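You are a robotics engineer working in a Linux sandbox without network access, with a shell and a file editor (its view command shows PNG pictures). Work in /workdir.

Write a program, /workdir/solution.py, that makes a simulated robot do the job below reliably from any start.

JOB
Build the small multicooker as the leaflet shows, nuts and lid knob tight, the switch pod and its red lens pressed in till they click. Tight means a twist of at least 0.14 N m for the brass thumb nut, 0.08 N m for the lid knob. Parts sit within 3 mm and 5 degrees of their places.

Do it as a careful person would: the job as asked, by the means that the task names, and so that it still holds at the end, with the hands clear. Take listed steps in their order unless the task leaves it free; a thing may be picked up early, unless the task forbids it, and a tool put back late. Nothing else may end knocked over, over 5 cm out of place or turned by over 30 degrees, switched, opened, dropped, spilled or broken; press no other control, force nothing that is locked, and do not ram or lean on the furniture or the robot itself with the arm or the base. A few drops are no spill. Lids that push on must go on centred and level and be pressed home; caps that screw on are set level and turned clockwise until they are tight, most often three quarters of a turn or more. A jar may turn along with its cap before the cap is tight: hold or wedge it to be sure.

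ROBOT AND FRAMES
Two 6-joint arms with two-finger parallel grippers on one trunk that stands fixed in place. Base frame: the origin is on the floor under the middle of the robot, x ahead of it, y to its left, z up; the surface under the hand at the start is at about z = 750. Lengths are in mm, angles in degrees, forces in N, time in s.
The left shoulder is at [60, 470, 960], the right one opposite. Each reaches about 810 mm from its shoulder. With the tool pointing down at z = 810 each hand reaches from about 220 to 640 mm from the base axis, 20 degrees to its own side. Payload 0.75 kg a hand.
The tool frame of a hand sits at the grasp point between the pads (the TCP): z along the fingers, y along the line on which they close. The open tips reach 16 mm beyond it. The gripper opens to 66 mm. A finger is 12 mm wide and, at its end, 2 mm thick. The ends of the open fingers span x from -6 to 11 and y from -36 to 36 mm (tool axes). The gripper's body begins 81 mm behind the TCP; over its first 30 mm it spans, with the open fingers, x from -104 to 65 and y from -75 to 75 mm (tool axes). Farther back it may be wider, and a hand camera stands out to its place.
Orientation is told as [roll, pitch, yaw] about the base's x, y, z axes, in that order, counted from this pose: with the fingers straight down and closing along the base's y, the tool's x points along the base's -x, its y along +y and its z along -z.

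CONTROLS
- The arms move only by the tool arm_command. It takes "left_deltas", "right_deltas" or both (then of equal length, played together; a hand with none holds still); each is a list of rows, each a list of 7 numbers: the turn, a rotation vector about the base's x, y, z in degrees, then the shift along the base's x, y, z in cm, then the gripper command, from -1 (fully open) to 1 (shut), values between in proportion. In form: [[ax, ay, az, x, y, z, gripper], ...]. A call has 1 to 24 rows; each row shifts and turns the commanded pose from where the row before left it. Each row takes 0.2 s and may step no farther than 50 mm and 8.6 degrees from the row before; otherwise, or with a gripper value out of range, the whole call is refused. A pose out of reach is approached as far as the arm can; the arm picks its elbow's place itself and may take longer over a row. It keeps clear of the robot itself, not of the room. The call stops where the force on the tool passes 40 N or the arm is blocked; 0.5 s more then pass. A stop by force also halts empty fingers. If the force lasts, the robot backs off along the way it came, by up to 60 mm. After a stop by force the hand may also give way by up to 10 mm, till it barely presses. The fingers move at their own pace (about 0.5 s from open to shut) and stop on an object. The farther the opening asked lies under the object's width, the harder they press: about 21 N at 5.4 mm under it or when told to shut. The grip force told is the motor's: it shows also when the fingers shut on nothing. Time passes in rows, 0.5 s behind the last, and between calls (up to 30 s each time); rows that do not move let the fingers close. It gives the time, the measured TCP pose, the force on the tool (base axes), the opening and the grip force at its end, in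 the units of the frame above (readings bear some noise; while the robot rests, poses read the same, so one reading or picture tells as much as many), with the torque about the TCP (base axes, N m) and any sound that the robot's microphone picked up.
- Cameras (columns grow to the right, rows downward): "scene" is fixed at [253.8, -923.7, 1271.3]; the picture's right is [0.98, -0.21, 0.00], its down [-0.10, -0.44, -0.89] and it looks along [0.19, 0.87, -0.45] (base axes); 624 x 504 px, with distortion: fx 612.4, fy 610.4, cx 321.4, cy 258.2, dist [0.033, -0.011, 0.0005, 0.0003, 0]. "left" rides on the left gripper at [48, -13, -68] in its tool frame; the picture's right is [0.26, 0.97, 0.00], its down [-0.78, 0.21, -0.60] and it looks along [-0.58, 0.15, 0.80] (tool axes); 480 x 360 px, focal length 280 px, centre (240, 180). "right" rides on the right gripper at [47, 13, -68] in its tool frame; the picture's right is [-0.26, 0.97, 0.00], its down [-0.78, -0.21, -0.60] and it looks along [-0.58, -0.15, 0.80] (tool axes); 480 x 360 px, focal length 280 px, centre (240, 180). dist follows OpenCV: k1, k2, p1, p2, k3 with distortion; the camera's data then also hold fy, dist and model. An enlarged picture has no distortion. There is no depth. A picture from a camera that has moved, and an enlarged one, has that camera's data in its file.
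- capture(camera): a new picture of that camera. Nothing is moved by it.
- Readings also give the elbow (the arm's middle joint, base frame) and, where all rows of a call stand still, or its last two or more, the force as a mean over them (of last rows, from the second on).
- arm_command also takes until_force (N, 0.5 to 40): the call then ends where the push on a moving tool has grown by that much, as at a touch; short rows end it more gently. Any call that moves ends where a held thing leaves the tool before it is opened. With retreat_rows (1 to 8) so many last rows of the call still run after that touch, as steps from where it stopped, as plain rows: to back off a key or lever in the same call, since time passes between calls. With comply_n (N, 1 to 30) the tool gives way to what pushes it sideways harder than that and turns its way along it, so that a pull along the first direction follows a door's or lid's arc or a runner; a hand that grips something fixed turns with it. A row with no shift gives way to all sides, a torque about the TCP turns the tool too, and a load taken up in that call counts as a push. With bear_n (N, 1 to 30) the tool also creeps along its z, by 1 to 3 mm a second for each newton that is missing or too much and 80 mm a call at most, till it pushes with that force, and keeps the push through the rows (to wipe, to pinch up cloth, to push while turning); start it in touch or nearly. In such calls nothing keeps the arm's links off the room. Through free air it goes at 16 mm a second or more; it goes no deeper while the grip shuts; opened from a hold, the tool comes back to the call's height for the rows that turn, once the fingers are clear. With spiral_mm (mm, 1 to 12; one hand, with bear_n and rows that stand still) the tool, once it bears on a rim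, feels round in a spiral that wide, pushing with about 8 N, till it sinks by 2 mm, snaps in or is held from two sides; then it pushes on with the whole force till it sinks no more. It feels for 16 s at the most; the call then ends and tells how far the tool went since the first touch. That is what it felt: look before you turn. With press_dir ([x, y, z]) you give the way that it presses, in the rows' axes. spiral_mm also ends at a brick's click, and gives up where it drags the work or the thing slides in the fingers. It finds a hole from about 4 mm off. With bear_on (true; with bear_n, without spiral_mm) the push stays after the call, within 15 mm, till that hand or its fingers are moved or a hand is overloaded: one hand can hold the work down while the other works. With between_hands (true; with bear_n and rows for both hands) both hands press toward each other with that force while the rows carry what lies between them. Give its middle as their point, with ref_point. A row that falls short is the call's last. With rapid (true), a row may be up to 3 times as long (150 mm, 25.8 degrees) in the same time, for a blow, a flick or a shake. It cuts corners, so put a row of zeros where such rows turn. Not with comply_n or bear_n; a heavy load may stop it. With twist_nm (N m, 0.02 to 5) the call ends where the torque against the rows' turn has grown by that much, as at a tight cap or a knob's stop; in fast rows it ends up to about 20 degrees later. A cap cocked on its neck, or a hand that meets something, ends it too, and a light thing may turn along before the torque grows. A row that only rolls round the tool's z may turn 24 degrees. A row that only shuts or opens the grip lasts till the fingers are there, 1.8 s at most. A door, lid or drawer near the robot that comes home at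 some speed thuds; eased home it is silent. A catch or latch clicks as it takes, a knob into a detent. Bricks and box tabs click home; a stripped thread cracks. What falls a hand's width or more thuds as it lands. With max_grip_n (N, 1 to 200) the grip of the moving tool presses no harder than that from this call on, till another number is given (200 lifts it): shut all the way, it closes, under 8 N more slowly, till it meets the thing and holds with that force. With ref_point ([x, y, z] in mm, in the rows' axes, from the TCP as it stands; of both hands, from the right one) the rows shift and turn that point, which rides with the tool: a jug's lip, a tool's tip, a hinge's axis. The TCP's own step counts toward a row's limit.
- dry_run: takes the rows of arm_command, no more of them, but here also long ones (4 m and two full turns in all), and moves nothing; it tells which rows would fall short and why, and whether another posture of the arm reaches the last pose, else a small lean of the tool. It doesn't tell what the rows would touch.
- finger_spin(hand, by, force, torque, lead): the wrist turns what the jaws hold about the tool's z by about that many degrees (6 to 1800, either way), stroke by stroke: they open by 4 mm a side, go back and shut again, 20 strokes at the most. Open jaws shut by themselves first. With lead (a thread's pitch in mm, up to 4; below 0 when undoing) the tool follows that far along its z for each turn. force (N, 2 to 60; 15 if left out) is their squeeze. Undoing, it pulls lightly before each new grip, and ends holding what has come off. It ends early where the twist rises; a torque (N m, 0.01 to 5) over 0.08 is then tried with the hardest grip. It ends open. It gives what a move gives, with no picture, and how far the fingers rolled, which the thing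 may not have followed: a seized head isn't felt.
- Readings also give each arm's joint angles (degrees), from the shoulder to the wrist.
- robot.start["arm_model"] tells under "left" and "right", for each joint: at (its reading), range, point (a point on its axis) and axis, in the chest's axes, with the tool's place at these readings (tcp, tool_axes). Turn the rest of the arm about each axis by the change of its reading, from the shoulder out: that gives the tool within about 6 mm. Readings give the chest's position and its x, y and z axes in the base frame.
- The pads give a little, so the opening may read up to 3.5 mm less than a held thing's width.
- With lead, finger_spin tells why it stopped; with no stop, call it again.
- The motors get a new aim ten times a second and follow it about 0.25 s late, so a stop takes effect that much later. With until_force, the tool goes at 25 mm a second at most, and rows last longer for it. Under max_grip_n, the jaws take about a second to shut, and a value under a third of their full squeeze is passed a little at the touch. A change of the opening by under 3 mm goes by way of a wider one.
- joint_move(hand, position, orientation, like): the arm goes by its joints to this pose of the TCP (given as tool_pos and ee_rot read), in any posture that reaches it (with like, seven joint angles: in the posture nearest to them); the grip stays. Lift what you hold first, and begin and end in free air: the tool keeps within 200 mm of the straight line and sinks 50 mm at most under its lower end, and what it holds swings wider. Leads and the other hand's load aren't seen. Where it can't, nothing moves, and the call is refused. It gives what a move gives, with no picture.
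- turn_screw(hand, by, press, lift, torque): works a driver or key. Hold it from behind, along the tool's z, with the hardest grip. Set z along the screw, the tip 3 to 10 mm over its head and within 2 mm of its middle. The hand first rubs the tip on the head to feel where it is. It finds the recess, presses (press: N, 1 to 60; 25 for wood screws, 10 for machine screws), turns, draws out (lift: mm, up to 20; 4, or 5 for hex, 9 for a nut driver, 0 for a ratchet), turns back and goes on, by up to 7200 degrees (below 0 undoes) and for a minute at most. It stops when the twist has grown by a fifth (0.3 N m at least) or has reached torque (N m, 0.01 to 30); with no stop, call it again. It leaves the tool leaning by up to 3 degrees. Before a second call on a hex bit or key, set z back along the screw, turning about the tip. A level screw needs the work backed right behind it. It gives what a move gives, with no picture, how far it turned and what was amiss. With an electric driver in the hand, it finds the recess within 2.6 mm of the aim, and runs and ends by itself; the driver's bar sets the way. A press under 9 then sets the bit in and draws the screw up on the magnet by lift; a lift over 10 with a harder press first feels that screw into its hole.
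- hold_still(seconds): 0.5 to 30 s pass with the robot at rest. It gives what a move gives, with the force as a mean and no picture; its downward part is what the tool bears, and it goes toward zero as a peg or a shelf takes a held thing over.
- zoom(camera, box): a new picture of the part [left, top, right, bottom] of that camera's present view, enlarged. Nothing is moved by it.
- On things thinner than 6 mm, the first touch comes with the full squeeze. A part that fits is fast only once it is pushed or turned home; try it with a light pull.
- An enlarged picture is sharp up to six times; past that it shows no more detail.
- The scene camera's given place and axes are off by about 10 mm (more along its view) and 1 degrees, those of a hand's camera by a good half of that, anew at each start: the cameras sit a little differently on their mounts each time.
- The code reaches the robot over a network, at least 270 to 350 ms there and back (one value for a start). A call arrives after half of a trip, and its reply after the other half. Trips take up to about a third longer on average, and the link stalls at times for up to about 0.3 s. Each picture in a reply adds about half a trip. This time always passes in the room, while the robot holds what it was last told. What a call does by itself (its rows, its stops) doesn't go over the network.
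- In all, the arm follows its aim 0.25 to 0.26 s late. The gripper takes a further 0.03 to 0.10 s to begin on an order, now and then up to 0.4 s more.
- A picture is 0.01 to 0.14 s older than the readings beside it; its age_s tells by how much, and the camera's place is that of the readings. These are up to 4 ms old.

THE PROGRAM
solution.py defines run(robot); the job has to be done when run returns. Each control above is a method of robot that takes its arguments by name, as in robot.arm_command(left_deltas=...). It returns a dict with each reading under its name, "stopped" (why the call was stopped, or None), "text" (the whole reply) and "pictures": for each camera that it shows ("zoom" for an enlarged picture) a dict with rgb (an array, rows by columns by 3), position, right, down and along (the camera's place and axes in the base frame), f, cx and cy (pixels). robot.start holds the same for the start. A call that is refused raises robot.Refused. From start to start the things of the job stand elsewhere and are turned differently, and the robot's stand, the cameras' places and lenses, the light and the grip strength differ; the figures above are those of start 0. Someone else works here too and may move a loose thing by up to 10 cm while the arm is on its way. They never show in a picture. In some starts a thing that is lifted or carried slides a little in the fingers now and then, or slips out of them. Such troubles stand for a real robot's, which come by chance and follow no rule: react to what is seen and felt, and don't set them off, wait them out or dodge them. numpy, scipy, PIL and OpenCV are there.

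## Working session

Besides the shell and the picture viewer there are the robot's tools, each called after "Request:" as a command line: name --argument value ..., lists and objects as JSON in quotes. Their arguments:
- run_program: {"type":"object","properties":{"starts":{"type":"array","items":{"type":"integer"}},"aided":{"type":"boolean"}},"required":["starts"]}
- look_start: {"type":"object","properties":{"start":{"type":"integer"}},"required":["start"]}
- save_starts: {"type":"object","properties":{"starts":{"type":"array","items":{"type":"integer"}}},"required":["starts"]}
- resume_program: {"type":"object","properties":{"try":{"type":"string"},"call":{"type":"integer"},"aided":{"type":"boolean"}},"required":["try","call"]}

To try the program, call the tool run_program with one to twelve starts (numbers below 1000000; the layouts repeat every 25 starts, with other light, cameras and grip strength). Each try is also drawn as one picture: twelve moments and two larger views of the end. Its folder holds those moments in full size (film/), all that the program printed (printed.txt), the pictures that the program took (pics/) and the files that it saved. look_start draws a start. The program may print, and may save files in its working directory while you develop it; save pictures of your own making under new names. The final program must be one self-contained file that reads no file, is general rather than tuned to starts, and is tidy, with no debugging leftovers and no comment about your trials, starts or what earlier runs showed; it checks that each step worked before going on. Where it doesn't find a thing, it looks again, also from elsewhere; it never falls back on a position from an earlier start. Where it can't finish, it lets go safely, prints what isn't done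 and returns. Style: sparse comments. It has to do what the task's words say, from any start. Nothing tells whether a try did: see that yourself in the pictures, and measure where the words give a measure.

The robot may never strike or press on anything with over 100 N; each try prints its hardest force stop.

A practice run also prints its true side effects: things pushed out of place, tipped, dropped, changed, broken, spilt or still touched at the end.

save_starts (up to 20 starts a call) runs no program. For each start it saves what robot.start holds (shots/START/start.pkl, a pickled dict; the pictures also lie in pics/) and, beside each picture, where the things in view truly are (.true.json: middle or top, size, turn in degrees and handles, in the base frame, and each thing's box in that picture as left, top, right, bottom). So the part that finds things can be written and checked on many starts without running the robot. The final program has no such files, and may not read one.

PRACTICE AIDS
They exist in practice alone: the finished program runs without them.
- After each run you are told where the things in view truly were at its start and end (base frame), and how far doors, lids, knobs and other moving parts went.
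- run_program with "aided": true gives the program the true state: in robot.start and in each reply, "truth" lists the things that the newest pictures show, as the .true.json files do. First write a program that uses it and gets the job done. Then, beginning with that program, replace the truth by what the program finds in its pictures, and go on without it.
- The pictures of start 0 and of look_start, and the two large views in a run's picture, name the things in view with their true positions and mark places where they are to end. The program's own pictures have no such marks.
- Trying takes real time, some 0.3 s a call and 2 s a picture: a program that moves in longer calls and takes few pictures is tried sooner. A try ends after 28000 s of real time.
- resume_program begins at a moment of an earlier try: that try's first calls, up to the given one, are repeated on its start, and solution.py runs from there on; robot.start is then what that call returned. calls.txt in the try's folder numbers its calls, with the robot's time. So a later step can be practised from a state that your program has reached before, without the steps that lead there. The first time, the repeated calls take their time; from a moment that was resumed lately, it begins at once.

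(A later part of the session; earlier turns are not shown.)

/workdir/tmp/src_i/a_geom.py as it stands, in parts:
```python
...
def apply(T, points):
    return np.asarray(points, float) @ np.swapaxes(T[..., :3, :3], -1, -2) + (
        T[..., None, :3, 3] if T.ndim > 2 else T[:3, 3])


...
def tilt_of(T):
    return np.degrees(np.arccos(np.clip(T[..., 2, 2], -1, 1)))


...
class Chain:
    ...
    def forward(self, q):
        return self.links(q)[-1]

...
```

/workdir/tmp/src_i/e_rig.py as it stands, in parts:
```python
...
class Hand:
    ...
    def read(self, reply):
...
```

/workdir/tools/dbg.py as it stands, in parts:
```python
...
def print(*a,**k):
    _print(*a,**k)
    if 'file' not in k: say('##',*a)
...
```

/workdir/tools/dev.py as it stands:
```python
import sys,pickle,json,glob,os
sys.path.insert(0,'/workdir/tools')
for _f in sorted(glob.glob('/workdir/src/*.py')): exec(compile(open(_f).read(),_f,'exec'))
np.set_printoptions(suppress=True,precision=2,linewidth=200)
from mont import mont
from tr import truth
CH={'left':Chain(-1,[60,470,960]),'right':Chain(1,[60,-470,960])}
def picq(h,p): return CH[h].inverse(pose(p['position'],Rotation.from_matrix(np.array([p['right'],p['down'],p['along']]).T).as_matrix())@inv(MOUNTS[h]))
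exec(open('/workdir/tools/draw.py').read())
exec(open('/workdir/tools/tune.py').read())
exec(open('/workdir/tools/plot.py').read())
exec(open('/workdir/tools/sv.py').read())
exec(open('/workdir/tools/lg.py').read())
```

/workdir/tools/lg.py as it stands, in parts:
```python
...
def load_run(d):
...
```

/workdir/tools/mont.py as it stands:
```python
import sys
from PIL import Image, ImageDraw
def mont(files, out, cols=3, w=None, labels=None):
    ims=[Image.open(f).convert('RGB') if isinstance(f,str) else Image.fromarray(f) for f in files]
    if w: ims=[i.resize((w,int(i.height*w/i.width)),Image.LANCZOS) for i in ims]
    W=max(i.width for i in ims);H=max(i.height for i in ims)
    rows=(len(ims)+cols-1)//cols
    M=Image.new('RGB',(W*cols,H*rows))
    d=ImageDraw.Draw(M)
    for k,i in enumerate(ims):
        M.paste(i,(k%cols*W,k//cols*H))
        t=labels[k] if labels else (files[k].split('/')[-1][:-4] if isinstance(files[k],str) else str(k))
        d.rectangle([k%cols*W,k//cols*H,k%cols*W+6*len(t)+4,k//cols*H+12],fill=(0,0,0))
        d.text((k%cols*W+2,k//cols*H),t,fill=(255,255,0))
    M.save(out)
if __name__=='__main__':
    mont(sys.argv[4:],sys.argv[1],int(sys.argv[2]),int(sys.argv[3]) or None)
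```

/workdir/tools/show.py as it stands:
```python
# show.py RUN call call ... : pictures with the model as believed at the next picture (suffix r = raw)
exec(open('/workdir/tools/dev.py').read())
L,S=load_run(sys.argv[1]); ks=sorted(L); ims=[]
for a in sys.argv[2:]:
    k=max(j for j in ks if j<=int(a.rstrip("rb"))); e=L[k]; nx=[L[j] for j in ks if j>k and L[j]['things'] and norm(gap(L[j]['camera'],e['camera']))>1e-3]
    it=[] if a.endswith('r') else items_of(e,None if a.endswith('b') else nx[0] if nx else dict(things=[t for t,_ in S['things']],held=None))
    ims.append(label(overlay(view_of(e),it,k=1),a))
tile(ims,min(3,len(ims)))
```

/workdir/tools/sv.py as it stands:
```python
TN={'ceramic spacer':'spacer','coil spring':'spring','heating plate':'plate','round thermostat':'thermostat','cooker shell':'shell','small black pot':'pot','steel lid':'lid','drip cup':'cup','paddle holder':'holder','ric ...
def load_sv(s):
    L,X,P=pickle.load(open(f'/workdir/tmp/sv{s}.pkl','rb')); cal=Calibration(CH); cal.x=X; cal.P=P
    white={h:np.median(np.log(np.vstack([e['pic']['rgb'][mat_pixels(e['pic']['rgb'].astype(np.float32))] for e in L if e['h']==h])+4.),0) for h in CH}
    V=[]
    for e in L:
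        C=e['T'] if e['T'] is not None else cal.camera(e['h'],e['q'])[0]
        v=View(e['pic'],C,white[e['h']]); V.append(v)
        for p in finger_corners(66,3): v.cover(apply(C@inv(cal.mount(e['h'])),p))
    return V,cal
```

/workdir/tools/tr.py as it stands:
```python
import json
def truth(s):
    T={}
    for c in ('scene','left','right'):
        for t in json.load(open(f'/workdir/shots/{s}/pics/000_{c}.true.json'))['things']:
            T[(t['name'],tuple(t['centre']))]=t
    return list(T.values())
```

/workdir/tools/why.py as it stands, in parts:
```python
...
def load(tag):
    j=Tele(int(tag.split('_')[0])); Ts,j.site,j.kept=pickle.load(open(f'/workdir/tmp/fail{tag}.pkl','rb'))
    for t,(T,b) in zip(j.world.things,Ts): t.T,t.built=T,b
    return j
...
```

```bash
cd /workdir && awk '$1>=196 && $1<=345' runs/050_start105/trace.txt | grep -v detect | cut -c1-150 | tail -100
```

```text
 218 travel left [375. 272. 846.] err [ 0.   0.3  0.   0.7 -3.4 -0.6]
 219 confirm plate True [ 1.3 -3.7  0.3 -0.1  0.2  2.2] tilt 11 drift [-0.1  0.  -0.  -0.1 -0.5  0.1]
 220   settle [ 1.5  0.7 -2.6] 1
 224   settle [-0.   0.4 -0.8] 4
 225 picked True open 32.5 of 30.7
 226 travel left [409. 112. 842.] err [ 0.1  0.3 -0.  -2.  -1.6 -0.8]
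 227   size_up 0.60 len 1675 [ 0.2  1.   0.   0.3 -1.6 -0.3] open 32.5
 227   cooker 0.74/0.75 len 1103 [-0.1 -0.7 -0.2  0. ]
 227   parent 0.67 len 714 [-0.1  0.2  0.1 -0.1  0.   0.5]
 229   size_up 0.65 len 1689 [ 0.8  1.4  0.3  0.3 -1.5 -0.3] open 32.5
 229   parent 0.76 len 895 [ 0.1  0.2 -0.3  1.3  0.1  0.3]
 231   size_up 0.60 len 1679 [ 0.3  0.8  0.1  0.3 -1.6 -0.4] open 32.5
 231   parent 0.77 len 911 [ 0.1  0.   0.1 -0.2  0.   0.1]
 231 lined up [-0.5  0.3  0.1  0.2  1.6 15.8]
 232   touch [-0.2 -0.   0.1  0.2  0.9  1.7] F [-3.5, 5.3, -0.8]
 233   touch [-0.1 -0.3  0.3  0.2  0.5  2.1] F [1.0, 0.0, 0.3]
 235   touch [-0.4 -0.5  0.1  1.2 -0.8  2.4] F [0.2, 0.9, -4.5]
 237 travel left [443. 127. 921.] err [-0.5 -0.3 -0.1  1.8 -0.7  2.5]
 238   cooker 0.71/0.71 len 3387 [ 0.1 -0.  -0.1  0. ]
 238   parent 0.73 len 2938 [-0.2 -0.   0.1 -0.   0.1 -0.3]
 238 inspect True 0.78 [-0.  -0.1  0.1  0.6  0.6 -0.2] [ 0.   0.1 -0.1  0.   0.   0.2]
 238 built plate 
 238 ===== nut t=380 cpu=33 wall=751
 238 PICK nut right [ 480. -174.  771.] tilt 0 -> [341. -53. 762.] tilt 0
 240 travel right [ 482. -172.  848.] err [ 0.1 -0.3  0.5 -0.2  3.1 -1.7]
 242   search 0.61 share 0.74
 242 confirm nut True [ 0.4  0.6  0.  -0.4  0.2 -0.1] tilt 1 drift [-0.2  0.  -0.1  0.3 -1.2  0.3]
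 243   settle [-0.8  2.2 -0.9] 1
 245   settle [-0.6  0.  -1.3] 2
 246 picked True open 18.3 of 19.6
 247 travel right [343. -53. 803.] err [-0.3  0.1  0.6 -3.   0.1 -0.2]
 248   size_up 0.69 len 758 [ 0.4  0.8  0.  -0.1 -0.3 -1. ] open 18.3
 250   touch [-0.  -0.2  0.1  1.7 -1.5  2.8] F [0.8, 0.6, 6.9]
 252   touch [ 0.4 -0.3 -0.1  0.8  0.2  1.8] F [0.6, 0.9, -2.8]
 253 PICK nut left [343. -55. 771.] tilt 8 -> [491. 367. 762.] tilt 8
 255 travel left [340. -51. 848.] err [-0.1 -0.3  0.  -1.  -2.1  2.6]
 257   search 0.69 share 0.80
 257 confirm nut True [ 0.1  0.5 -0.   1.9 -4.7 -0. ] tilt 0 drift [ 0.2 -0.1 -0.   1.3  0.  -0.4]
 258   settle [-0.1 -2.2  0.5] 1
 265   settle [-0.5  0.1  0.9] 7
 266 picked True open 18.7 of 19.6
 268 travel left [491. 367. 805.] err [ 0.   0.5 -0.2 -2.4  1.9 -3.7]
 269   size_up 0.71 len 724 [-0.5  0.4  0.1 -0.4 -0.2  1.1] open 18.3
 271   touch [ 0.3  0.3 -0.  -0.8  0.5 -0.1] F [-1.3, -0.3, 8.9]
 273   touch [-0.1  0.1  0.1 -0.  -0.6 -0.1] F [2.6, -1.4, -2.6]
 274 PICK nut left [490. 367. 771.] tilt 0 -> seat tilt 0
 275 travel left [490. 367. 848.] err [ 0.2 -0.3  0.1  0.6  1.4 -0.6]
 277   search 0.56 share 0.69
 277 confirm nut True [ 0.1  0.6 -0.  -2.1  0.8 -0. ] tilt 1 drift [-0.   0.1  0.  -1.3  0.5  0.4]
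 278   settle [-0.1  0.6 -0.8] 1
 279   settle [-0.8 -0.6 -0.3] 1
 280 picked True open 18.5 of 19.6
 281 travel left [503. 110. 847.] err [-0.2 -0.1  0.2 -0.6 -3.   0.3]
 283   size_up 0.66 len 846 [-0.6  0.2  0.2 -0.8 -0.1 -0. ] open 18.5
 283   cooker 0.76/0.77 len 4677 [ 0.1 -0.  -0.2  0. ]
 283   parent 0.79 len 2898 [-0.   0.1 -0.   0.2  0.1  0.2]
 285   size_up 0.67 len 844 [-0.1  0.3  0.2 -0.8 -0.3 -0. ] open 18.5
 285   parent 0.84 len 1042 [-0.   0.  -0.   0.2  0.  -0.2]
 285 lined up [-0.2 -0.3  0.   0.9 -0.7 13. ]
 286   touch [-0.1 -0.2  0.   0.2  0.8  0.9] F [-2.7, 1.6, 2.8]
 287   touch [-0.2 -0.2 -0.1  0.4  0.6  8.1] F [-4.0, 3.4, 8.8]
 289   size_up 0.69 len 726 [-0.4  1.9  0.2 -0.3 -0.2 -0.1] open 18.5
 289   gauge [ 0.  -0.1  5. ]
 290   roll -44->159 tw 0.04 open 18.7 F [-5.6, 3.8, 5.6]
 295   settle [ 0.3 -0.3  0.3] 2
 296 regrip 0.64 h 5.7 z 5.3 moved [1.2 0.4] in hand [ 2.4 -0.2 22.1] 18.5 t 484
 297   roll -159->159 tw 0.06 open 18.2 F [-5.0, 4.5, 0.0]
 303   settle [0.1 0.3 1.5] 3
 304 regrip 0.61 h 4.8 z 4.7 moved [0.4 3.2] in hand [ 1.4 -0.3 24.5] 18.2 t 500
 305   roll -159->159 tw 0.04 open 18.3 F [1.3, -0.9, 0.8]
 311   settle [-0.2 -0.1 -0.3] 3
 312 regrip 0.64 h 4.0 z 3.8 moved [0.6 0.5] in hand [ 1.9 -0.3 23. ] 18.7 t 516
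 313   roll -159->159 tw 0.05 open 18.4 F [-5.3, 4.7, 1.4]
 315 STOPPED arm_command stopped in row 14 (left hand): the arm was blocked (hand on something outside); the commanded pose is now the measured one
 317 STOPPED arm_command stopped in row 19 (left hand): the arm was blocked (hand on something outside); the commanded pose is now the measured one
 317 ## Setback: stopped in row 19 (left hand): the arm was blocked (hand on something outside); the commanded pose is now the measured one
 318   touch [  1.5   1.3   0.5  -3.2   3.3 -17.6] F [0.1, -0.7, -9.0]
 319   touch [-1.7 -2.2  0.7  7.9 -1.7 25.7] F [-1.7, 1.5, -2.3]
 320   touch [-1.  -0.8  0.1  2.8  0.7 10.2] F [1.1, -2.3, 1.3]
 320 ===== nut t=538 cpu=38 wall=1152
 321 travel left [504. 111. 862.] err [  1.6  -0.3  -0.7  -5.    1.  -13.6]
 322 ## Setback: the cooker is not where it was
 323   touch [-0.8 -0.5  0.1  1.1 -0.2  3.4] F [-2.0, 0.8, -2.4]
 323 ===== nut t=546 cpu=38 wall=1161
 324 travel left [389.  79. 952.] err [-0.5 -0.3 -0.3 -3.7 -1.9  0.3]
 325 found [('cooker', 501, 57, 785, 0)]
 326 travel left [504. 111. 862.] err [-0.3 -0.6  0.7  4.4  2.6  1.3]
 327   cooker 0.63/0.64 len 3115 [ 0.2 -0.1 -0.3  0. ]
 332 ## Setback: something is in the way of the left hand
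 333   touch [  0.4   0.8  -3.7 -29.8 -25.5 -10.3] F [-0.5, -0.1, -2.7]
 334   touch [-1.  -1.  -0.5  3.6 -1.4 11.9] F [2.1, -2.5, -1.5]
 335   touch [-0.6 -0.7  0.3  2.7 -0.3  9.9] F [1.5, -0.6, 1.9]
 335 ===== nut t=570 cpu=39 wall=1204
 336 travel left [504. 111. 862.] err [-0.2 -1.6  0.1 -0.1 -0.1 -8.2]
 337   cooker 0.28/0.67 len 2795 [ 3.6 -5.2 -2.7  0. ]
 342 ## Setback: something is in the way of the left hand
 343   touch [  0.7   1.   -1.4 -14.6  -7.8 -10.5] F [0.4, -0.3, -2.6]
 344   touch [-0.8 -1.  -0.2  0.2 -3.7 11. ] F [1.5, -2.8, -1.6]
 345   touch [-0.8 -0.8  0.   3.7  0.7  9.3] F [1.9, -1.4, 2.4]
 345 ===== nut t=591 cpu=39 wall=1239
```

```bash
cd /workdir && python tools/show.py 050_start105 292 299 307 316 322 325 327 330 337; sed -n 308,322p runs/050_start105/calls.txt | cut -c1-200; awk '$1>=196 && $1<=219' runs/050_start105/trace.txt | cut -c1-150; grep -n "Kind(\"nut\"\|Kind(\"knob\"\|^SPARE\|^TIP\|class Grip" -A3 src/f_parts.py src/*.py | head -60
```

```text
308 510.9 s zoom
309 512.4 s arm_command
310 513.6 s arm_command
311 514.9 s arm_command
312 516.3 s arm_command
313 520.8 s arm_command
314 522.4 s arm_command
315 526.5 s arm_command
316 526.8 s zoom
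317 531.8 s arm_command
318 534.3 s arm_command
319 536.0 s arm_command
320 537.8 s arm_command
321 542.3 s arm_command
322 542.6 s capture
 196   touch [ 0.  -0.2  0.   1.3  0.4 -0.5] F [-5.2, 5.8, 0.3]
 197   touch [ 0.   0.1  0.   0.   0.5 -1.5] F [-1.2, -0.2, 2.4]
 198   touch [-0.1  0.  -0.   0.2  0.   3.1] F [-2.1, 4.2, 6.2]
 200   touch [ 0.1  0.1  0.1  0.7 -0.1 -3.9] F [1.7, -1.4, -2.7]
 203   cooker 0.82/0.82 len 4646 [0.1 0.2 0.2 0. ]
 203   parent 0.82 len 4649 [-0.4 -0.1  0.  -0.   0.1 -0.3]
 203 inspect True 0.88 [ 0.   0.  -0.  -0.3 -0.3  0. ] [-0. -0.  0.  0.  0. -0.]
 203 built spacer 
 203 ===== plate t=319 cpu=29 wall=639
 203 PICK plate left [383. 426. 768.] tilt 0 -> seat tilt 0
 204 travel left [386. 392. 843.] err [-0.3  0.   0.3  0.7  0.3 -0.9]
 205 confirm plate True [-0.1  0.5 -0.  -0.   0.2  0.9] tilt 0 drift [-0.   0.1  0.  -1.3 -0.2  0.2]
 207   settle [0.5 0.1 0.8] 2
 209   settle [ 0.1 -0.   0.8] 2
 210 picked True open 30.4 of 30.7
 211 STOPPED arm_command stopped in row 14 (left hand): the held thing left the tool; the commanded pose is now the measured one
 211 ## Setback: stopped in row 14 (left hand): the held thing left the tool; the commanded pose is now the measured one
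 212 ===== plate t=338 cpu=29 wall=668
 213 travel left [369. 167. 952.] err [-0.2  0.  -0.2 -2.5  3.3  5.2]
 214   detect plate 0.33 [413. 251. 762.]
 215 travel left [373. 235. 920.] err [-0.1 -0.   0.1  1.2  3.8 -1. ]
 217   detect plate 0.43 [412. 250. 770.]
 217 found [('plate', 411, 250, 777, 8)]
 217 PICK plate left [411. 250. 777.] tilt 8 -> seat tilt 0
 218 travel left [375. 272. 846.] err [ 0.   0.3  0.   0.7 -3.4 -0.6]
 219 confirm plate True [ 1.3 -3.7  0.3 -0.1  0.2  2.2] tilt 11 drift [-0.1  0.  -0.  -0.1 -0.5  0.1]
src/f_parts.py:60:TIP = np.array([2.7, 0, 16.0])
src/f_parts.py-61-BLADE = np.array([(-2.3, 0, 16), (7.7, 0, 16), (-2.3, 1.5, 16), (7.7, 1.5, 16), (17.2, 22, -30), (-18, 22, -30),
src/f_parts.py-62-                  (22.3, 6.7, -55), (-26.5, 6.7, -55), (22.3, 27, -55), (-26.5, 27, -55)])
src/f_parts.py-63-KNUCKLE = np.array([(x, y, z) for x, z in ((16, -33), (30, -42), (33, -58), (0, -58)) for y in (5, 28)], float)
--
src/f_parts.py:104:SPARE = 9.0
src/f_parts.py-105-
src/f_parts.py-106-
src/f_parts.py:107:class Grip:
src/f_parts.py-108-    """The tool's pose in a part's frame, the width between the fingers there and what speaks against it."""
src/f_parts.py-109-
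src/f_parts.py-110-    def __init__(self, T, width, cost=0.0):
--
src/f_parts.py:223:    Kind("knob", KNOB, 24, screw_pinch(13.5, 33.6) + pinches([0, 0, 18.0], 33.6, leans=ALL_ROUND), [UPENDED, LYING, rot(0, 66)]),
src/f_parts.py-224-    Kind("thermostat", THERMOSTAT, 24, pinches([0, 0, 19.0], 32, beyond=2.5)
src/f_parts.py-225-         + pinches([0, 0, 17.5], 32, leans=ALL_ROUND, cost=1) + top_pinches(22, 32), [UPENDED, rot(0, 53), LYING]),
src/f_parts.py:226:    Kind("nut", NUT, 24, screw_pinch(10.5, 19.6) + pinches([0, 0, 13.0], 19.6) + pinches([0, 0, 9.0], 19.6, leans=ALL_ROUND, cost=1)
src/f_parts.py-227-         + top_pinches(16, 19.6) + end_pinches(18), [LYING, UPENDED]),
src/f_parts.py-228-    Kind("lens", LENS, 24, pinches([0, 0, 13.0], 14, beyond=2.5) + pinches([0, 0, 10.0], 14, leans=ALL_ROUND, cost=1)
src/f_parts.py-229-         + top_pinches(15, 14), [LYING], presses=pinches([0, 0, 14.0], 1 - SPARE, leans=LEANS[8:17], beyond=-7)),
--
src/f_parts.py:60:TIP = np.array([2.7, 0, 16.0])
src/f_parts.py-61-BLADE = np.array([(-2.3, 0, 16), (7.7, 0, 16), (-2.3, 1.5, 16), (7.7, 1.5, 16), (17.2, 22, -30), (-18, 22, -30),
src/f_parts.py-62-                  (22.3, 6.7, -55), (-26.5, 6.7, -55), (22.3, 27, -55), (-26.5, 27, -55)])
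src/f_parts.py-63-KNUCKLE = np.array([(x, y, z) for x, z in ((16, -33), (30, -42), (33, -58), (0, -58)) for y in (5, 28)], float)
--
src/f_parts.py:104:SPARE = 9.0
src/f_parts.py-105-
src/f_parts.py-106-
src/f_parts.py:107:class Grip:
src/f_parts.py-108-    """The tool's pose in a part's frame, the width between the fingers there and what speaks against it."""
src/f_parts.py-109-
src/f_parts.py-110-    def __init__(self, T, width, cost=0.0):
--
src/f_parts.py:223:    Kind("knob", KNOB, 24, screw_pinch(13.5, 33.6) + pinches([0, 0, 18.0], 33.6, leans=ALL_ROUND), [UPENDED, LYING, rot(0, 66)]),
src/f_parts.py-224-    Kind("thermostat", THERMOSTAT, 24, pinches([0, 0, 19.0], 32, beyond=2.5)
src/f_parts.py-225-         + pinches([0, 0, 17.5], 32, leans=ALL_ROUND, cost=1) + top_pinches(22, 32), [UPENDED, rot(0, 53), LYING]),
src/f_parts.py:226:    Kind("nut", NUT, 24, screw_pinch(10.5, 19.6) + pinches([0, 0, 13.0], 19.6) + pinches([0, 0, 9.0], 19.6, leans=ALL_ROUND, cost=1)
src/f_parts.py-227-         + top_pinches(16, 19.6) + end_pinches(18), [LYING, UPENDED]),
src/f_parts.py-228-    Kind("lens", LENS, 24, pinches([0, 0, 13.0], 14, beyond=2.5) + pinches([0, 0, 10.0], 14, leans=ALL_ROUND, cost=1)
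src/f_parts.py-229-         + top_pinches(15, 14), [LYING], presses=pinches([0, 0, 14.0], 1 - SPARE, leans=LEANS[8:17], beyond=-7)),
```

View /workdir/tmp/m.png

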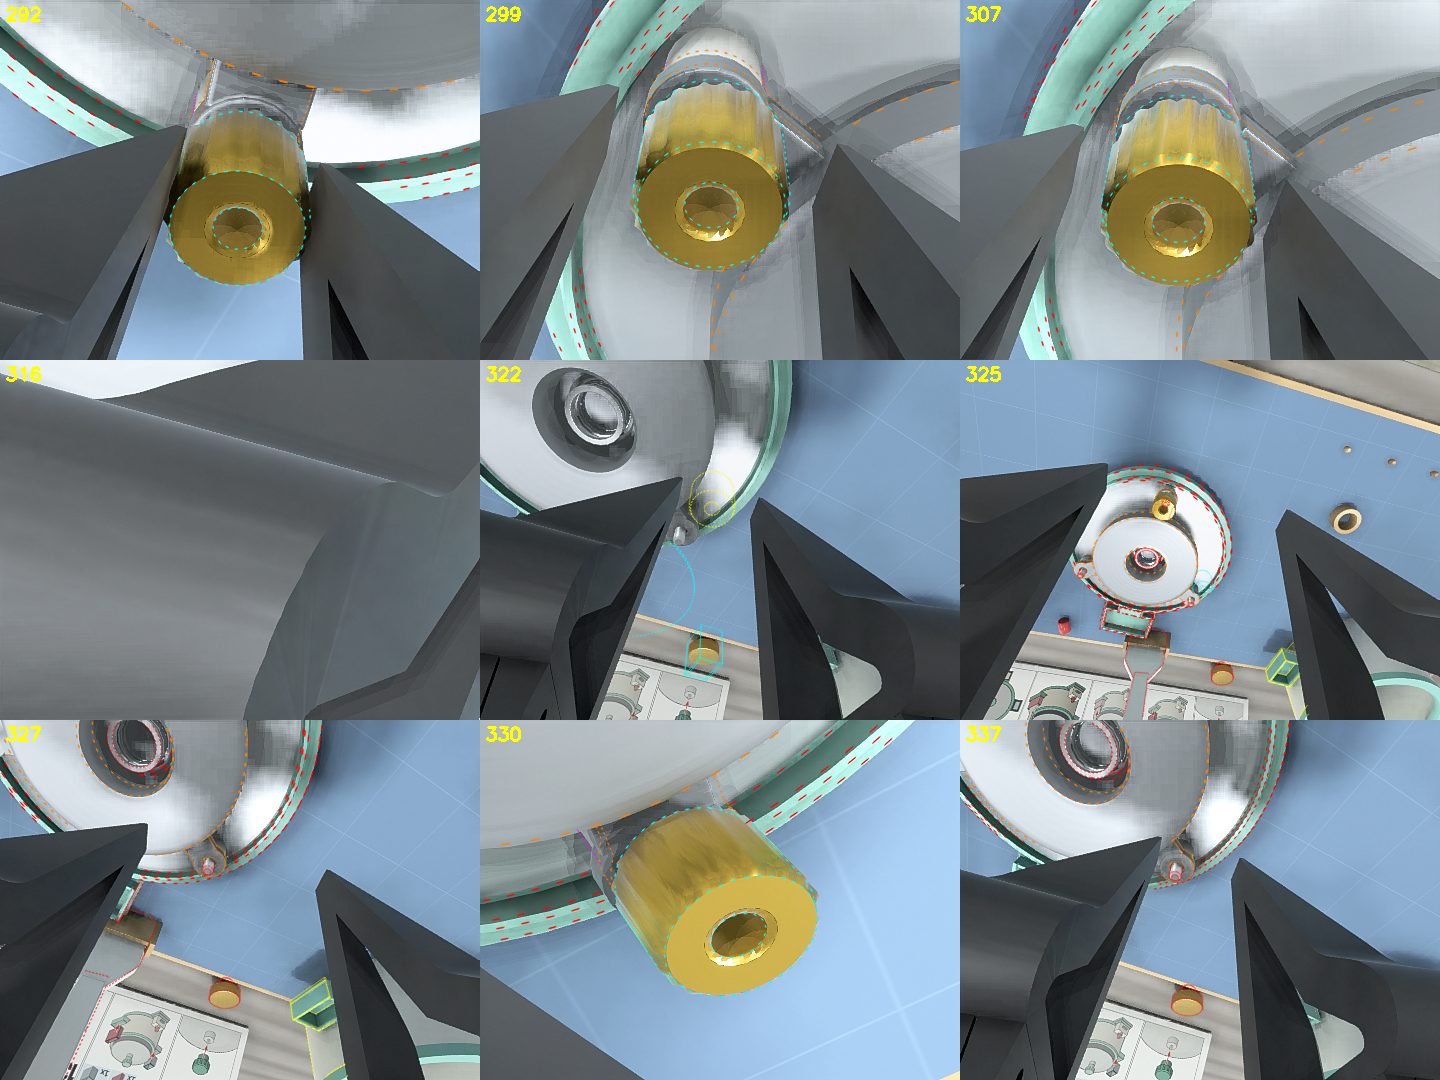

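```bash
cd /workdir && cat > tmp/t1.py <<'E'
exec(open('tools/dev.py').read())
for run,a,b in (('050_start105',289,318),('050_start101',368,430)):
    L,S=load_run(run)
    JL=pickle.load(open('runs/%s/joints.pkl'%run,'rb'))
    ev=[(k,'pic',apply(L[k]['tool'],[0,0,16]),L[k]['q'],180-tilt_of(L[k]['tool']),L[k]['opening']) for k in L if a<=k<=b]
    ev+=[(e['call'],'mv',apply(CH[e['hand']].forward(e['q']),[0,0,16]),e['q'],e['aim0']-e['q0'],'') for e in JL if a<=e['call']<=b]
    for e in sorted(ev,key=lambda e:e[0]): 
        print(*e, apply(CH['left' if '105' in run else 'right'].forward(e[3]),[0,0,16]) if e[1]=='pic' else '')
E
python tmp/t1.py; ls runs/050_start105/film | head -20
```

```text
289 pic [503.55 110.55 816.32] [38.7  53.3  47.83 -0.2  78.82 44.12] 0.26690209011306365 18.5 [506.06 113.66 817.59]
293 pic [504.68 109.76 814.75] [ 38.5   53.35  48.03   0.29  78.17 159.42] 0.8556684195980608 28.7 [507.19 112.88 816.01]
294 mv [506.28 114.13 816.24] [ 38.5   53.35  48.     0.18  78.61 159.53] [0.   0.   0.   0.   0.   0.58]  
295 mv [506.35 114.67 814.09] [ 38.49  54.    47.15   0.08  79.33 159.14] [-0.    0.92 -0.72 -0.25  0.25  0.29]  
300 pic [502.53 116.45 812.  ] [ 38.23  53.43  48.42  -0.03  79.17 159.32] 0.843683563805115 28.1 [505.02 119.54 813.28]
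301 mv [508.34 116.9  816.9 ] [ 38.22  53.43  47.71   0.    78.95 159.86] [0.   0.   0.   0.   0.   0.68]  
302 mv [505.75 119.49 810.95] [ 38.21  53.39  48.94  -0.08  78.36 159.31] [ 0.01  0.   -0.21 -0.03 -0.39  0.14]  
303 mv [507.28 118.02 815.29] [ 38.23  53.43  48.02  -0.07  78.96 159.22] [ 0.02  0.04  0.21  0.05  0.05 -0.34]  
308 pic [506.28 113.04 817.64] [ 38.26  53.43  47.31  -0.01  79.25 159.38] 0.32899294427804193 28.4 [508.76 116.18 818.9 ]
309 mv [505.9  118.9  810.21] [ 38.26  53.44  48.99  -0.1   78.14 159.84] [0.   0.   0.   0.   0.   0.62]  
310 mv [509.45 116.77 817.64] [ 38.25  53.46  47.51  -0.24  78.93 159.45] [ 0.   -0.01  0.2  -0.26  0.2   0.03]  
311 mv [507.82 118.09 813.46] [ 38.25  53.41  48.41  -0.24  78.37 159.15] [ 0.01 -0.02 -0.18 -0.15 -0.19 -0.35]  
316 pic [438.13  36.08 812.91] [ 47.51  53.01  49.11   2.78  76.16 150.62] 3.543086647449371 28.3 [441.3   38.73 814.2 ]
317 mv [456.82  62.84 810.48] [ 44.97  53.52  48.82   2.08  78.06 139.41] [0. 0. 0. 0. 0. 0.]  
318 mv [454.51  67.85 852.86] [ 44.82  52.08  43.42   1.91  86.85 140.09] [0. 0. 0. 0. 0. 0.]  
370 pic [433.17 -52.53 816.41] [  48.65   49.87   54.64   -0.45   75.24 -159.17] 0.3083169585062251 28.5 [430.82 -51.15 816.65]
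371 mv [427.97 -50.35 812.75] [  48.67   49.86   55.42    0.24   74.53 -159.55] [ 0.    0.    0.    0.    0.   -0.83]  
376 pic [430.14 -52.73 813.46] [  48.6    49.93   55.1     0.26   75.15 -159.28] 0.6206875423838483 28.2 [427.78 -51.36 813.69]
381 pic [430.17 -52.41 813.14] [  48.68   49.9    55.23    0.12   74.93 -159.18] 0.4722770567280179 28.4 [427.82 -51.03 813.38]
386 pic [431.08 -51.04 812.76] [  48.72   49.94   55.23    0.06   74.47 -159.55] 0.5872705405960517 28.2 [428.71 -49.65 812.98]
387 mv [424.52 -52.44 808.73] [  49.1    49.86   56.23   -0.58   74.44 -158.87] [ 0.    0.    0.    0.    0.   -0.45]  
388 mv [425.86 -52.14 810.82] [  48.93   49.68   56.15   -0.37   74.37 -159.18] [ 0.16 -0.89  0.25  0.03  0.18  0.04]  
389 mv [427.29 -51.89 812.41] [  48.84   49.65   55.9    -0.37   74.44 -159.28] [-0.28 -0.77 -0.69  0.12  0.23 -0.38]  
394 pic [428.04 -53.21 814.24] [  49.02   49.33   56.11   -0.5    74.65 -159.38] 0.1288638647191931 28.5 [425.7  -51.84 814.49]
395 mv [424.96 -52.11 813.1 ] [  49.01   49.32   56.4    -0.39   74.43 -159.79] [ 0.    0.    0.    0.    0.   -0.62]  
400 pic [425.75 -55.75 809.99] [  49.06   49.11   57.37   -0.6    73.96 -158.89] 0.45103460935976614 28.8 [423.43 -54.36 810.27]
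401 mv [425.32 -49.99 816.64] [  49.04   49.09   56.14   -0.15   74.46 -159.26] [ 0.    0.    0.    0.    0.   -1.11]  
402 mv [424.13 -50.94 813.92] [  49.06   49.16   56.54   -0.12   74.26 -158.7 ] [ 0.02  0.02 -0.19  0.05 -0.5  -0.12]  
407 pic [431.28 -65.27 808.18] [  48.09   49.26   57.45   -0.91   74.64 -159.08] 1.4047463204608164 28.6 [429.   -63.86 808.45]
408 mv [417.6  -62.09 808.79] [  48.95   46.83   62.04   -0.51   71.46 -158.34] [ 0.    0.    0.    0.    0.   -0.92]  
409 mv [416.87 -61.6  810.66] [  48.98   46.58   62.13   -0.33   71.53 -158.31] [ 0.16 -0.92  0.53  0.23 -0.03  0.17]  
410 mv [415.43 -59.63 811.89] [  49.18   46.45   62.14   -0.2    71.47 -158.58] [-0.36 -0.86  0.44  0.09  0.17 -0.52]  
411 mv [415.35 -60.34 812.45] [  49.13   46.38   62.16   -0.18   71.65 -158.51] [-0.39 -0.8   0.44 -0.25  0.24 -0.32]  
416 pic [414.79 -59.24 816.14] [49.79 46.93 60.32 -0.87 73.91 -0.29] 1.2198527499737395 28.4 [412.52 -57.93 816.45]
417 mv [410.67 -58.83 809.01] [49.66 46.51 62.6  -0.31 71.42 -1.27] [0.   0.   0.   0.   0.   0.22]  
418 mv [412.44 -59.8  813.04] [49.44 45.76 63.22 -0.28 70.93 -1.14] [-0.27 -0.79  0.52  0.11 -0.14 -0.23]  
428 pic [415.12 -61.1  813.2 ] [49.49 45.77 63.12 -0.49 71.   33.42] 0.19089101686330423 28.1 [412.83 -59.75 813.49]
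00_0s.png
01_42s.png
02_78s.png
03_113s.png
04_143s.png
05_201s.png
06_253s.png
07_352s.png
08_439s.png
09_607s.png
10_712s.png
11_813s.png
```

```bash
cd /workdir && awk '$1>=528 && $1<=600' runs/050_start108/trace.txt | cut -c1-150 | tail -75; echo; awk '$1>=545 && $1<=613' runs/050_start109/trace.txt | grep -v detect | cut -c1-150 | head -75
```

```text
 529   touch [-0.1 -0.1 -0.1  1.2  1.2 -0.4] F [-0.2, -0.4, -1.9]
 532   cooker 0.66/0.66 len 5108 [ 0. -0. -1.  0.]
 532   parent 0.79 len 1983 [-0.4 -0.1 -0.  -0.1 -0.6 -0.2]
 532 inspect True 0.74 [-0.3 -0.2  0.   1.1  0.3 -0.1] [ 0.3  0.2 -0.   0.   0.   0.1]
 532 built thermostat 
 532 ===== shell t=966 cpu=46 wall=2505
 532 PICK shell left [626. 256. 806.] tilt 1 -> [461. 120. 762.] tilt 2
 534 travel left [550. 232. 906.] err [-0.3 -0.1 -0.3 -2.1 -3.7  0.1]
 535 confirm shell True [-0.  -0.4 -0.1 -0.4 -0.3  1.3] tilt 1 drift [-0.1  0.1 -0.1  0.7 -0.4 -0. ]
 537   settle [-1.   0.4 -0.6] 2
 540   settle [-0.3  0.7 -0.9] 3
 541 picked True open 9.6 of 10.6
 542 travel left [406.  62. 893.] err [ 0.1  0.5 -0.5 -4.2 -3.1 -1.7]
 543   size_up 0.65 len 1706 [-0.7 -0.3  3.3 -5.2  0.4 -1.9] open 9.6
 545   touch [0.1 0.  0.2 0.5 0.4 1.4] F [2.6, -2.3, 8.2]
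 547   touch [-0.  -0.2  0.1  0.6  0.2 -0.1] F [-0.4, 0.6, -2.6]
 549 confirm shell True [ 0.7 -0.2  0.1 -1.4  2.8  1.5] tilt 1 drift [ 0.1  0.1 -0.  -1.4  1.1  0.1]
 549 PICK knob right [ 464. -266.  774.] tilt 0 -> [ 441. -380.  762.] tilt 0
 551 travel right [ 466. -268.  853.] err [ 0.1  0.3 -0.1 -1.   0.7  0.4]
 553   search 0.50 share 0.55
 553 confirm knob True [ 0.4  0.7 -0.  -0.6  0.2  0.1] tilt 1 drift [ 0.1  0.3  0.2 -0.6  0.6 -0.9]
 554   settle [-0.7  0.7  0.2] 1
 557   settle [-0.9  0.9 -1.5] 3
 558 picked True open 32.6 of 33.6
 559 travel right [ 442. -380.  809.] err [-0.1  0.  -0.   0.4 -2.1 -0.2]
 560   size_up 0.53 len 879 [-0.5  0.2 -0.  -1.2  0.3 -2. ] open 32.6
 562   touch [ 0.1 -0.1 -0.2  1.  -0.7  3.2] F [-2.7, -0.9, 13.8]
 564   touch [ 0.2 -0.4  0.1  1.9  0.7  1.5] F [-0.4, -0.5, -2.6]
 565 PICK shell right [459. 123. 807.] tilt 31 -> seat tilt 30
 566 travel right [389.  81. 902.] err [ 0.2 -0.3  0.6 -2.   1.8  2.4]
 567 confirm shell True [-0.6  0.3  0.9 -2.3  1.7 -2.9] tilt 0 drift [0. 0. 0. 0. 0. 0.]
 568   settle [1.  2.7 2.7] 1
 569   settle [0.1 1.  1. ] 1
 570 picked True open 10.9 of 10.6
 571 travel right [ 397. -211.  887.] err [ 0.9 -0.4 -0.7  4.3 -5.9  7.9]
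 572   size_up 0.12 len 2009 [0.  0.  0.  0.1 0.  1. ] open 8.7
 572 ## Setback: the shell has slid in the fingers
 573   touch [ -1.9   0.9   0.2  -4.3  -1.3 -14.5] F [0.8, -0.5, -4.9]
 574   touch [ 0.3 -0.9  0.3  0.4  3.4  7. ] F [-0.3, -0.7, -6.0]
 575   touch [ 1.  -1.  -0.1  3.7 -0.1  7.7] F [1.4, 1.0, -0.9]
 575 ===== shell t=1056 cpu=56 wall=2670
 577 travel right [ 572. -363.  896.] err [ 0.  -0.2 -0.8 -4.7 -2.4 -6.4]
 578   size_up 0.19 len 2169 [0.  0.  0.  0.1 0.  1. ] open 7.8
 580   touch [-0.2 -1.   0.4  2.5  3.1  6.8] F [-4.1, -1.2, 7.6]
 582   touch [ 0.1 -0.2  0.6  2.2  1.8  1.5] F [5.1, 2.4, -2.7]
 584   detect shell 0.14 [ 587. -428.  763.]
 585 travel right [ 490. -394.  970.] err [-0.  -0.5  0.3  1.7  1.8  1.7]
 586   detect shell 0.10 [ 604. -461.  763.]
 587 travel right [ 516. -246.  970.] err [ 0.2 -0.3  0.   1.   1.6  2.6]
 588   detect shell 0.10 [ 604. -461.  763.]
 589 travel right [ 458. -563.  958.] err [ 0.2 -0.1 -0.5 -1.5 -0.6 -0.5]
 590   detect shell 0.10 [ 602. -466.  762.]
 592 travel left [346. 218. 968.] err [-0.2  0.1 -0.3 -1.  -3.1 -1. ]
 593   detect shell 0.00 [409. 197. 762.]
 595 travel right [ 556. -122.  926.] err [-0.1 -0.2  0.3 -1.8  1.7  1.3]
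 596   detect shell 0.02 [634. -22. 762.]
 598 travel left [556. 367. 946.] err [ 0.  -0.1  0.1  0.7 -3.7  0.8]
 599   detect shell 0.04 [651. 362. 761.]

 545 travel right [394.  -6. 854.] err [ 0.3  0.1 -0.2  3.2 -0.5  1.3]
 547   search 0.76 share 0.81
 547 confirm thermostat True [ 0.1 -0.2  0.  -2.2  1.1  0. ] tilt 0 drift [ 0.1 -0.1 -0.   0.4  0.6  0.1]
 548   settle [ 0.4 -1.9 -1.2] 1
 550   settle [ 0.3  0.4 -1.2] 2
 551 picked True open 30.2 of 32.0
 553 travel right [ 473. -170.  841.] err [-0.4 -0.  -0.4  0.3  0.3 -0.2]
 555   size_up 0.77 len 930 [-0.2 -2.   0.  -0.2  0.2 -1.4] open 30.2
 555   cooker 0.47/0.54 len 4747 [ 0.7 -0.  -1.   0. ]
 555   parent 0.75 len 1822 [ 0.   0.2 -0.8 -0.5 -0.1 -0.5]
 557   size_up 0.76 len 910 [-0.5 -1.6  0.  -0.   0.3 -0.9] open 30.2
 557   parent 0.77 len 713 [ 0.1 -0.  -0.   0.3 -0.1 -0.1]
 557 lined up [-0.   0.6  0.  -0.3  0.4 17.4]
 558   touch [-0.   0.1  0.1  0.9 -0.6  1. ] F [1.3, 0.2, 3.4]
 560   touch [-0.5  0.1 -0.1  0.5 -0.7  0.8] F [0.1, -0.2, -2.8]
 563   cooker 0.57/0.61 len 4595 [0.8 0.2 0.8 0. ]
 563   parent 0.80 len 2061 [ 0.2 -0.1 -1.5 -0.4 -0.5 -0.3]
 563 inspect True 0.71 [ 0.   0.2 -0.   0.5  1.6 -0.3] [-0.  -0.2  0.   0.   0.   0.3]
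 563 built thermostat 
 563 ===== shell t=988 cpu=47 wall=2277
 563 PICK shell left [701. 393. 806.] tilt 1 -> [475. 392. 762.] tilt 2
 565 travel left [622. 396. 905.] err [-0.4 -0.3 -0.3  3.  -1.9  3.6]
 566 confirm shell True [-0.  -0.3 -0.2 -0.1 -0.2  1.1] tilt 1 drift [-0.1 -0.1 -0.1  1.4 -0.8  0.7]
 567   settle [-0.8 -2.4 -2.4] 1
 568   settle [ 0.6 -1.   0.4] 1
 569 picked True open 10.1 of 10.6
 570 travel left [398. 416. 895.] err [ 0.2  0.8  0.1 -2.6  5.3 -2.9]
 571   size_up 0.62 len 1209 [-0.9  0.1 -2.3 -3.9  2.9  3.4] open 10.1
 573   touch [ 0.2  0.3 -0.1 -1.5  1.  -1.1] F [-1.4, 2.6, 8.7]
 575   touch [ 0.  -0.4 -0.2  0.   0.4 -0.2] F [0.3, 0.1, -3.2]
 577 confirm shell True [-0.9  0.6  0.2  1.9 -1.8  2.8] tilt 1 drift [ 0.  -0.1  0.   0.5  0.2  0. ]
 577 PICK shell left [475. 392. 809.] tilt 46 -> seat tilt 45
 578 travel left [466. 479. 892.] err [ 0.2 -0.5  0.3  0.8  0.7  0.5]
 579 confirm shell True [ 0.6 -0.6 -0.2 -1.7  2.8 -3. ] tilt 0 drift [0. 0. 0. 0. 0. 0.]
 580   settle [ 0.1  1.3 -0.3] 1
 583   settle [-0.2  0.5 -0.3] 3
 584 picked True open 11.8 of 10.6
 586 travel left [ 390. -167.  882.] err [ 0.6  0.  -0.6 -4.6 -1.4 -6.6]
 587   size_up 0.61 len 1086 [-1.  -2.4  1.8  0.2  0.3  0. ] open 11.9
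 587   cooker 0.73/0.67 len 1758 [ 0.2  1.6 -2.5  0. ]
 587   parent 0.68 len 1357 [-0.3 -0.2  0.1 -0.1  0.3  1.4]
 589   size_up 0.57 len 1043 [-1.2 -7.6  1.5 -3.6  0.5 -5.4] open 11.7
 589 ## Setback: the shell has slid in the fingers
 590   touch [ 0.9  0.9  0.5  0.7  4.2 -9.3] F [0.2, -1.0, -5.8]
 591   touch [-0.7 -1.   0.   4.1  0.  12.7] F [-4.5, 7.4, -2.7]
 592   touch [-0.9 -1.1 -0.3 -0.1 -3.4  6.8] F [-1.9, 2.6, 1.3]
 592 ===== shell t=1047 cpu=54 wall=2401
 593 travel left [ 392. -168.  881.] err [-0.   0.1 -0.8 -6.6 -0.5 -1.4]
 594   size_up 0.70 len 1185 [ 1.9 -1.   0.7 -1.  -0.6 -2.6] open 12.2
 594 ## Setback: the shell has slid in the fingers
 595   touch [  1.4   1.2   0.6   3.8   3.5 -17. ] F [-0.7, 1.1, -4.1]
 596   touch [ 1.2  0.9  0.5  5.   4.4 -8.6] F [0.4, 1.7, -8.2]
 597   touch [ -1.8  -1.3  -1.1 -12.7 -10.6  21.3] F [7.4, -11.6, -2.9]
 597 ===== shell t=1057 cpu=56 wall=2445
 599 travel left [439. 461. 893.] err [-1.4  0.9  0.4  1.7  2.2 14.8]
 600   size_up 0.62 len 1195 [-0.3 -2.7  1.  -2.8  0.6 -2.5] open 12.1
 602   touch [-0.6  0.2 -0.5 -1.4  2.2  2.9] F [-3.4, 0.5, 3.8]
 604   touch [-0.2 -0.1 -0.3  0.9 -0.1  1.9] F [-6.2, -0.3, 0.2]
 606 confirm shell True [-0.3 -0.   1.4 -2.3  0.5 -0.5] tilt 0 drift [0. 0. 0. 0. 0. 0.]
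 606 PICK shell left [470. 394. 806.] tilt 45 -> seat tilt 45
 607 travel left [548. 431. 890.] err [-0.1 -0.2 -0.3  2.5  0.4 -0.4]
 608 confirm shell True [-0.   0.1 -0.1  2.1 -1.9  0.6] tilt 0 drift [-0.2  0.1  0.1  0.3 -1.   0.2]
 609   settle [-0.7 -1.5 -0.2] 1
 611   settle [ 1.2 -1.6 -0.7] 2
 612 picked True open 10.2 of 10.6
 612 ## Setback: there is no free way for the left arm
 613   touch [-0.1  0.2 -0.1 -2.1 -0.6 -2.5] F [-0.9, 0.7, -5.7]
 613 ===== shell t=1089 cpu=61 wall=2504
 613 ## Setback: there is no free way for the left arm
 613 ===== shell t=1089 cpu=63 wall=2506
 613 ## Setback: there is no free way for the left arm
 613 ===== shell t=1089 cpu=65 wall=2508
 613 ## Setback: there is no free way for the left arm
 613 ===== shell t=1089 cpu=66 wall=2510
 613 ## Setback: there is no free way for the left arm
```

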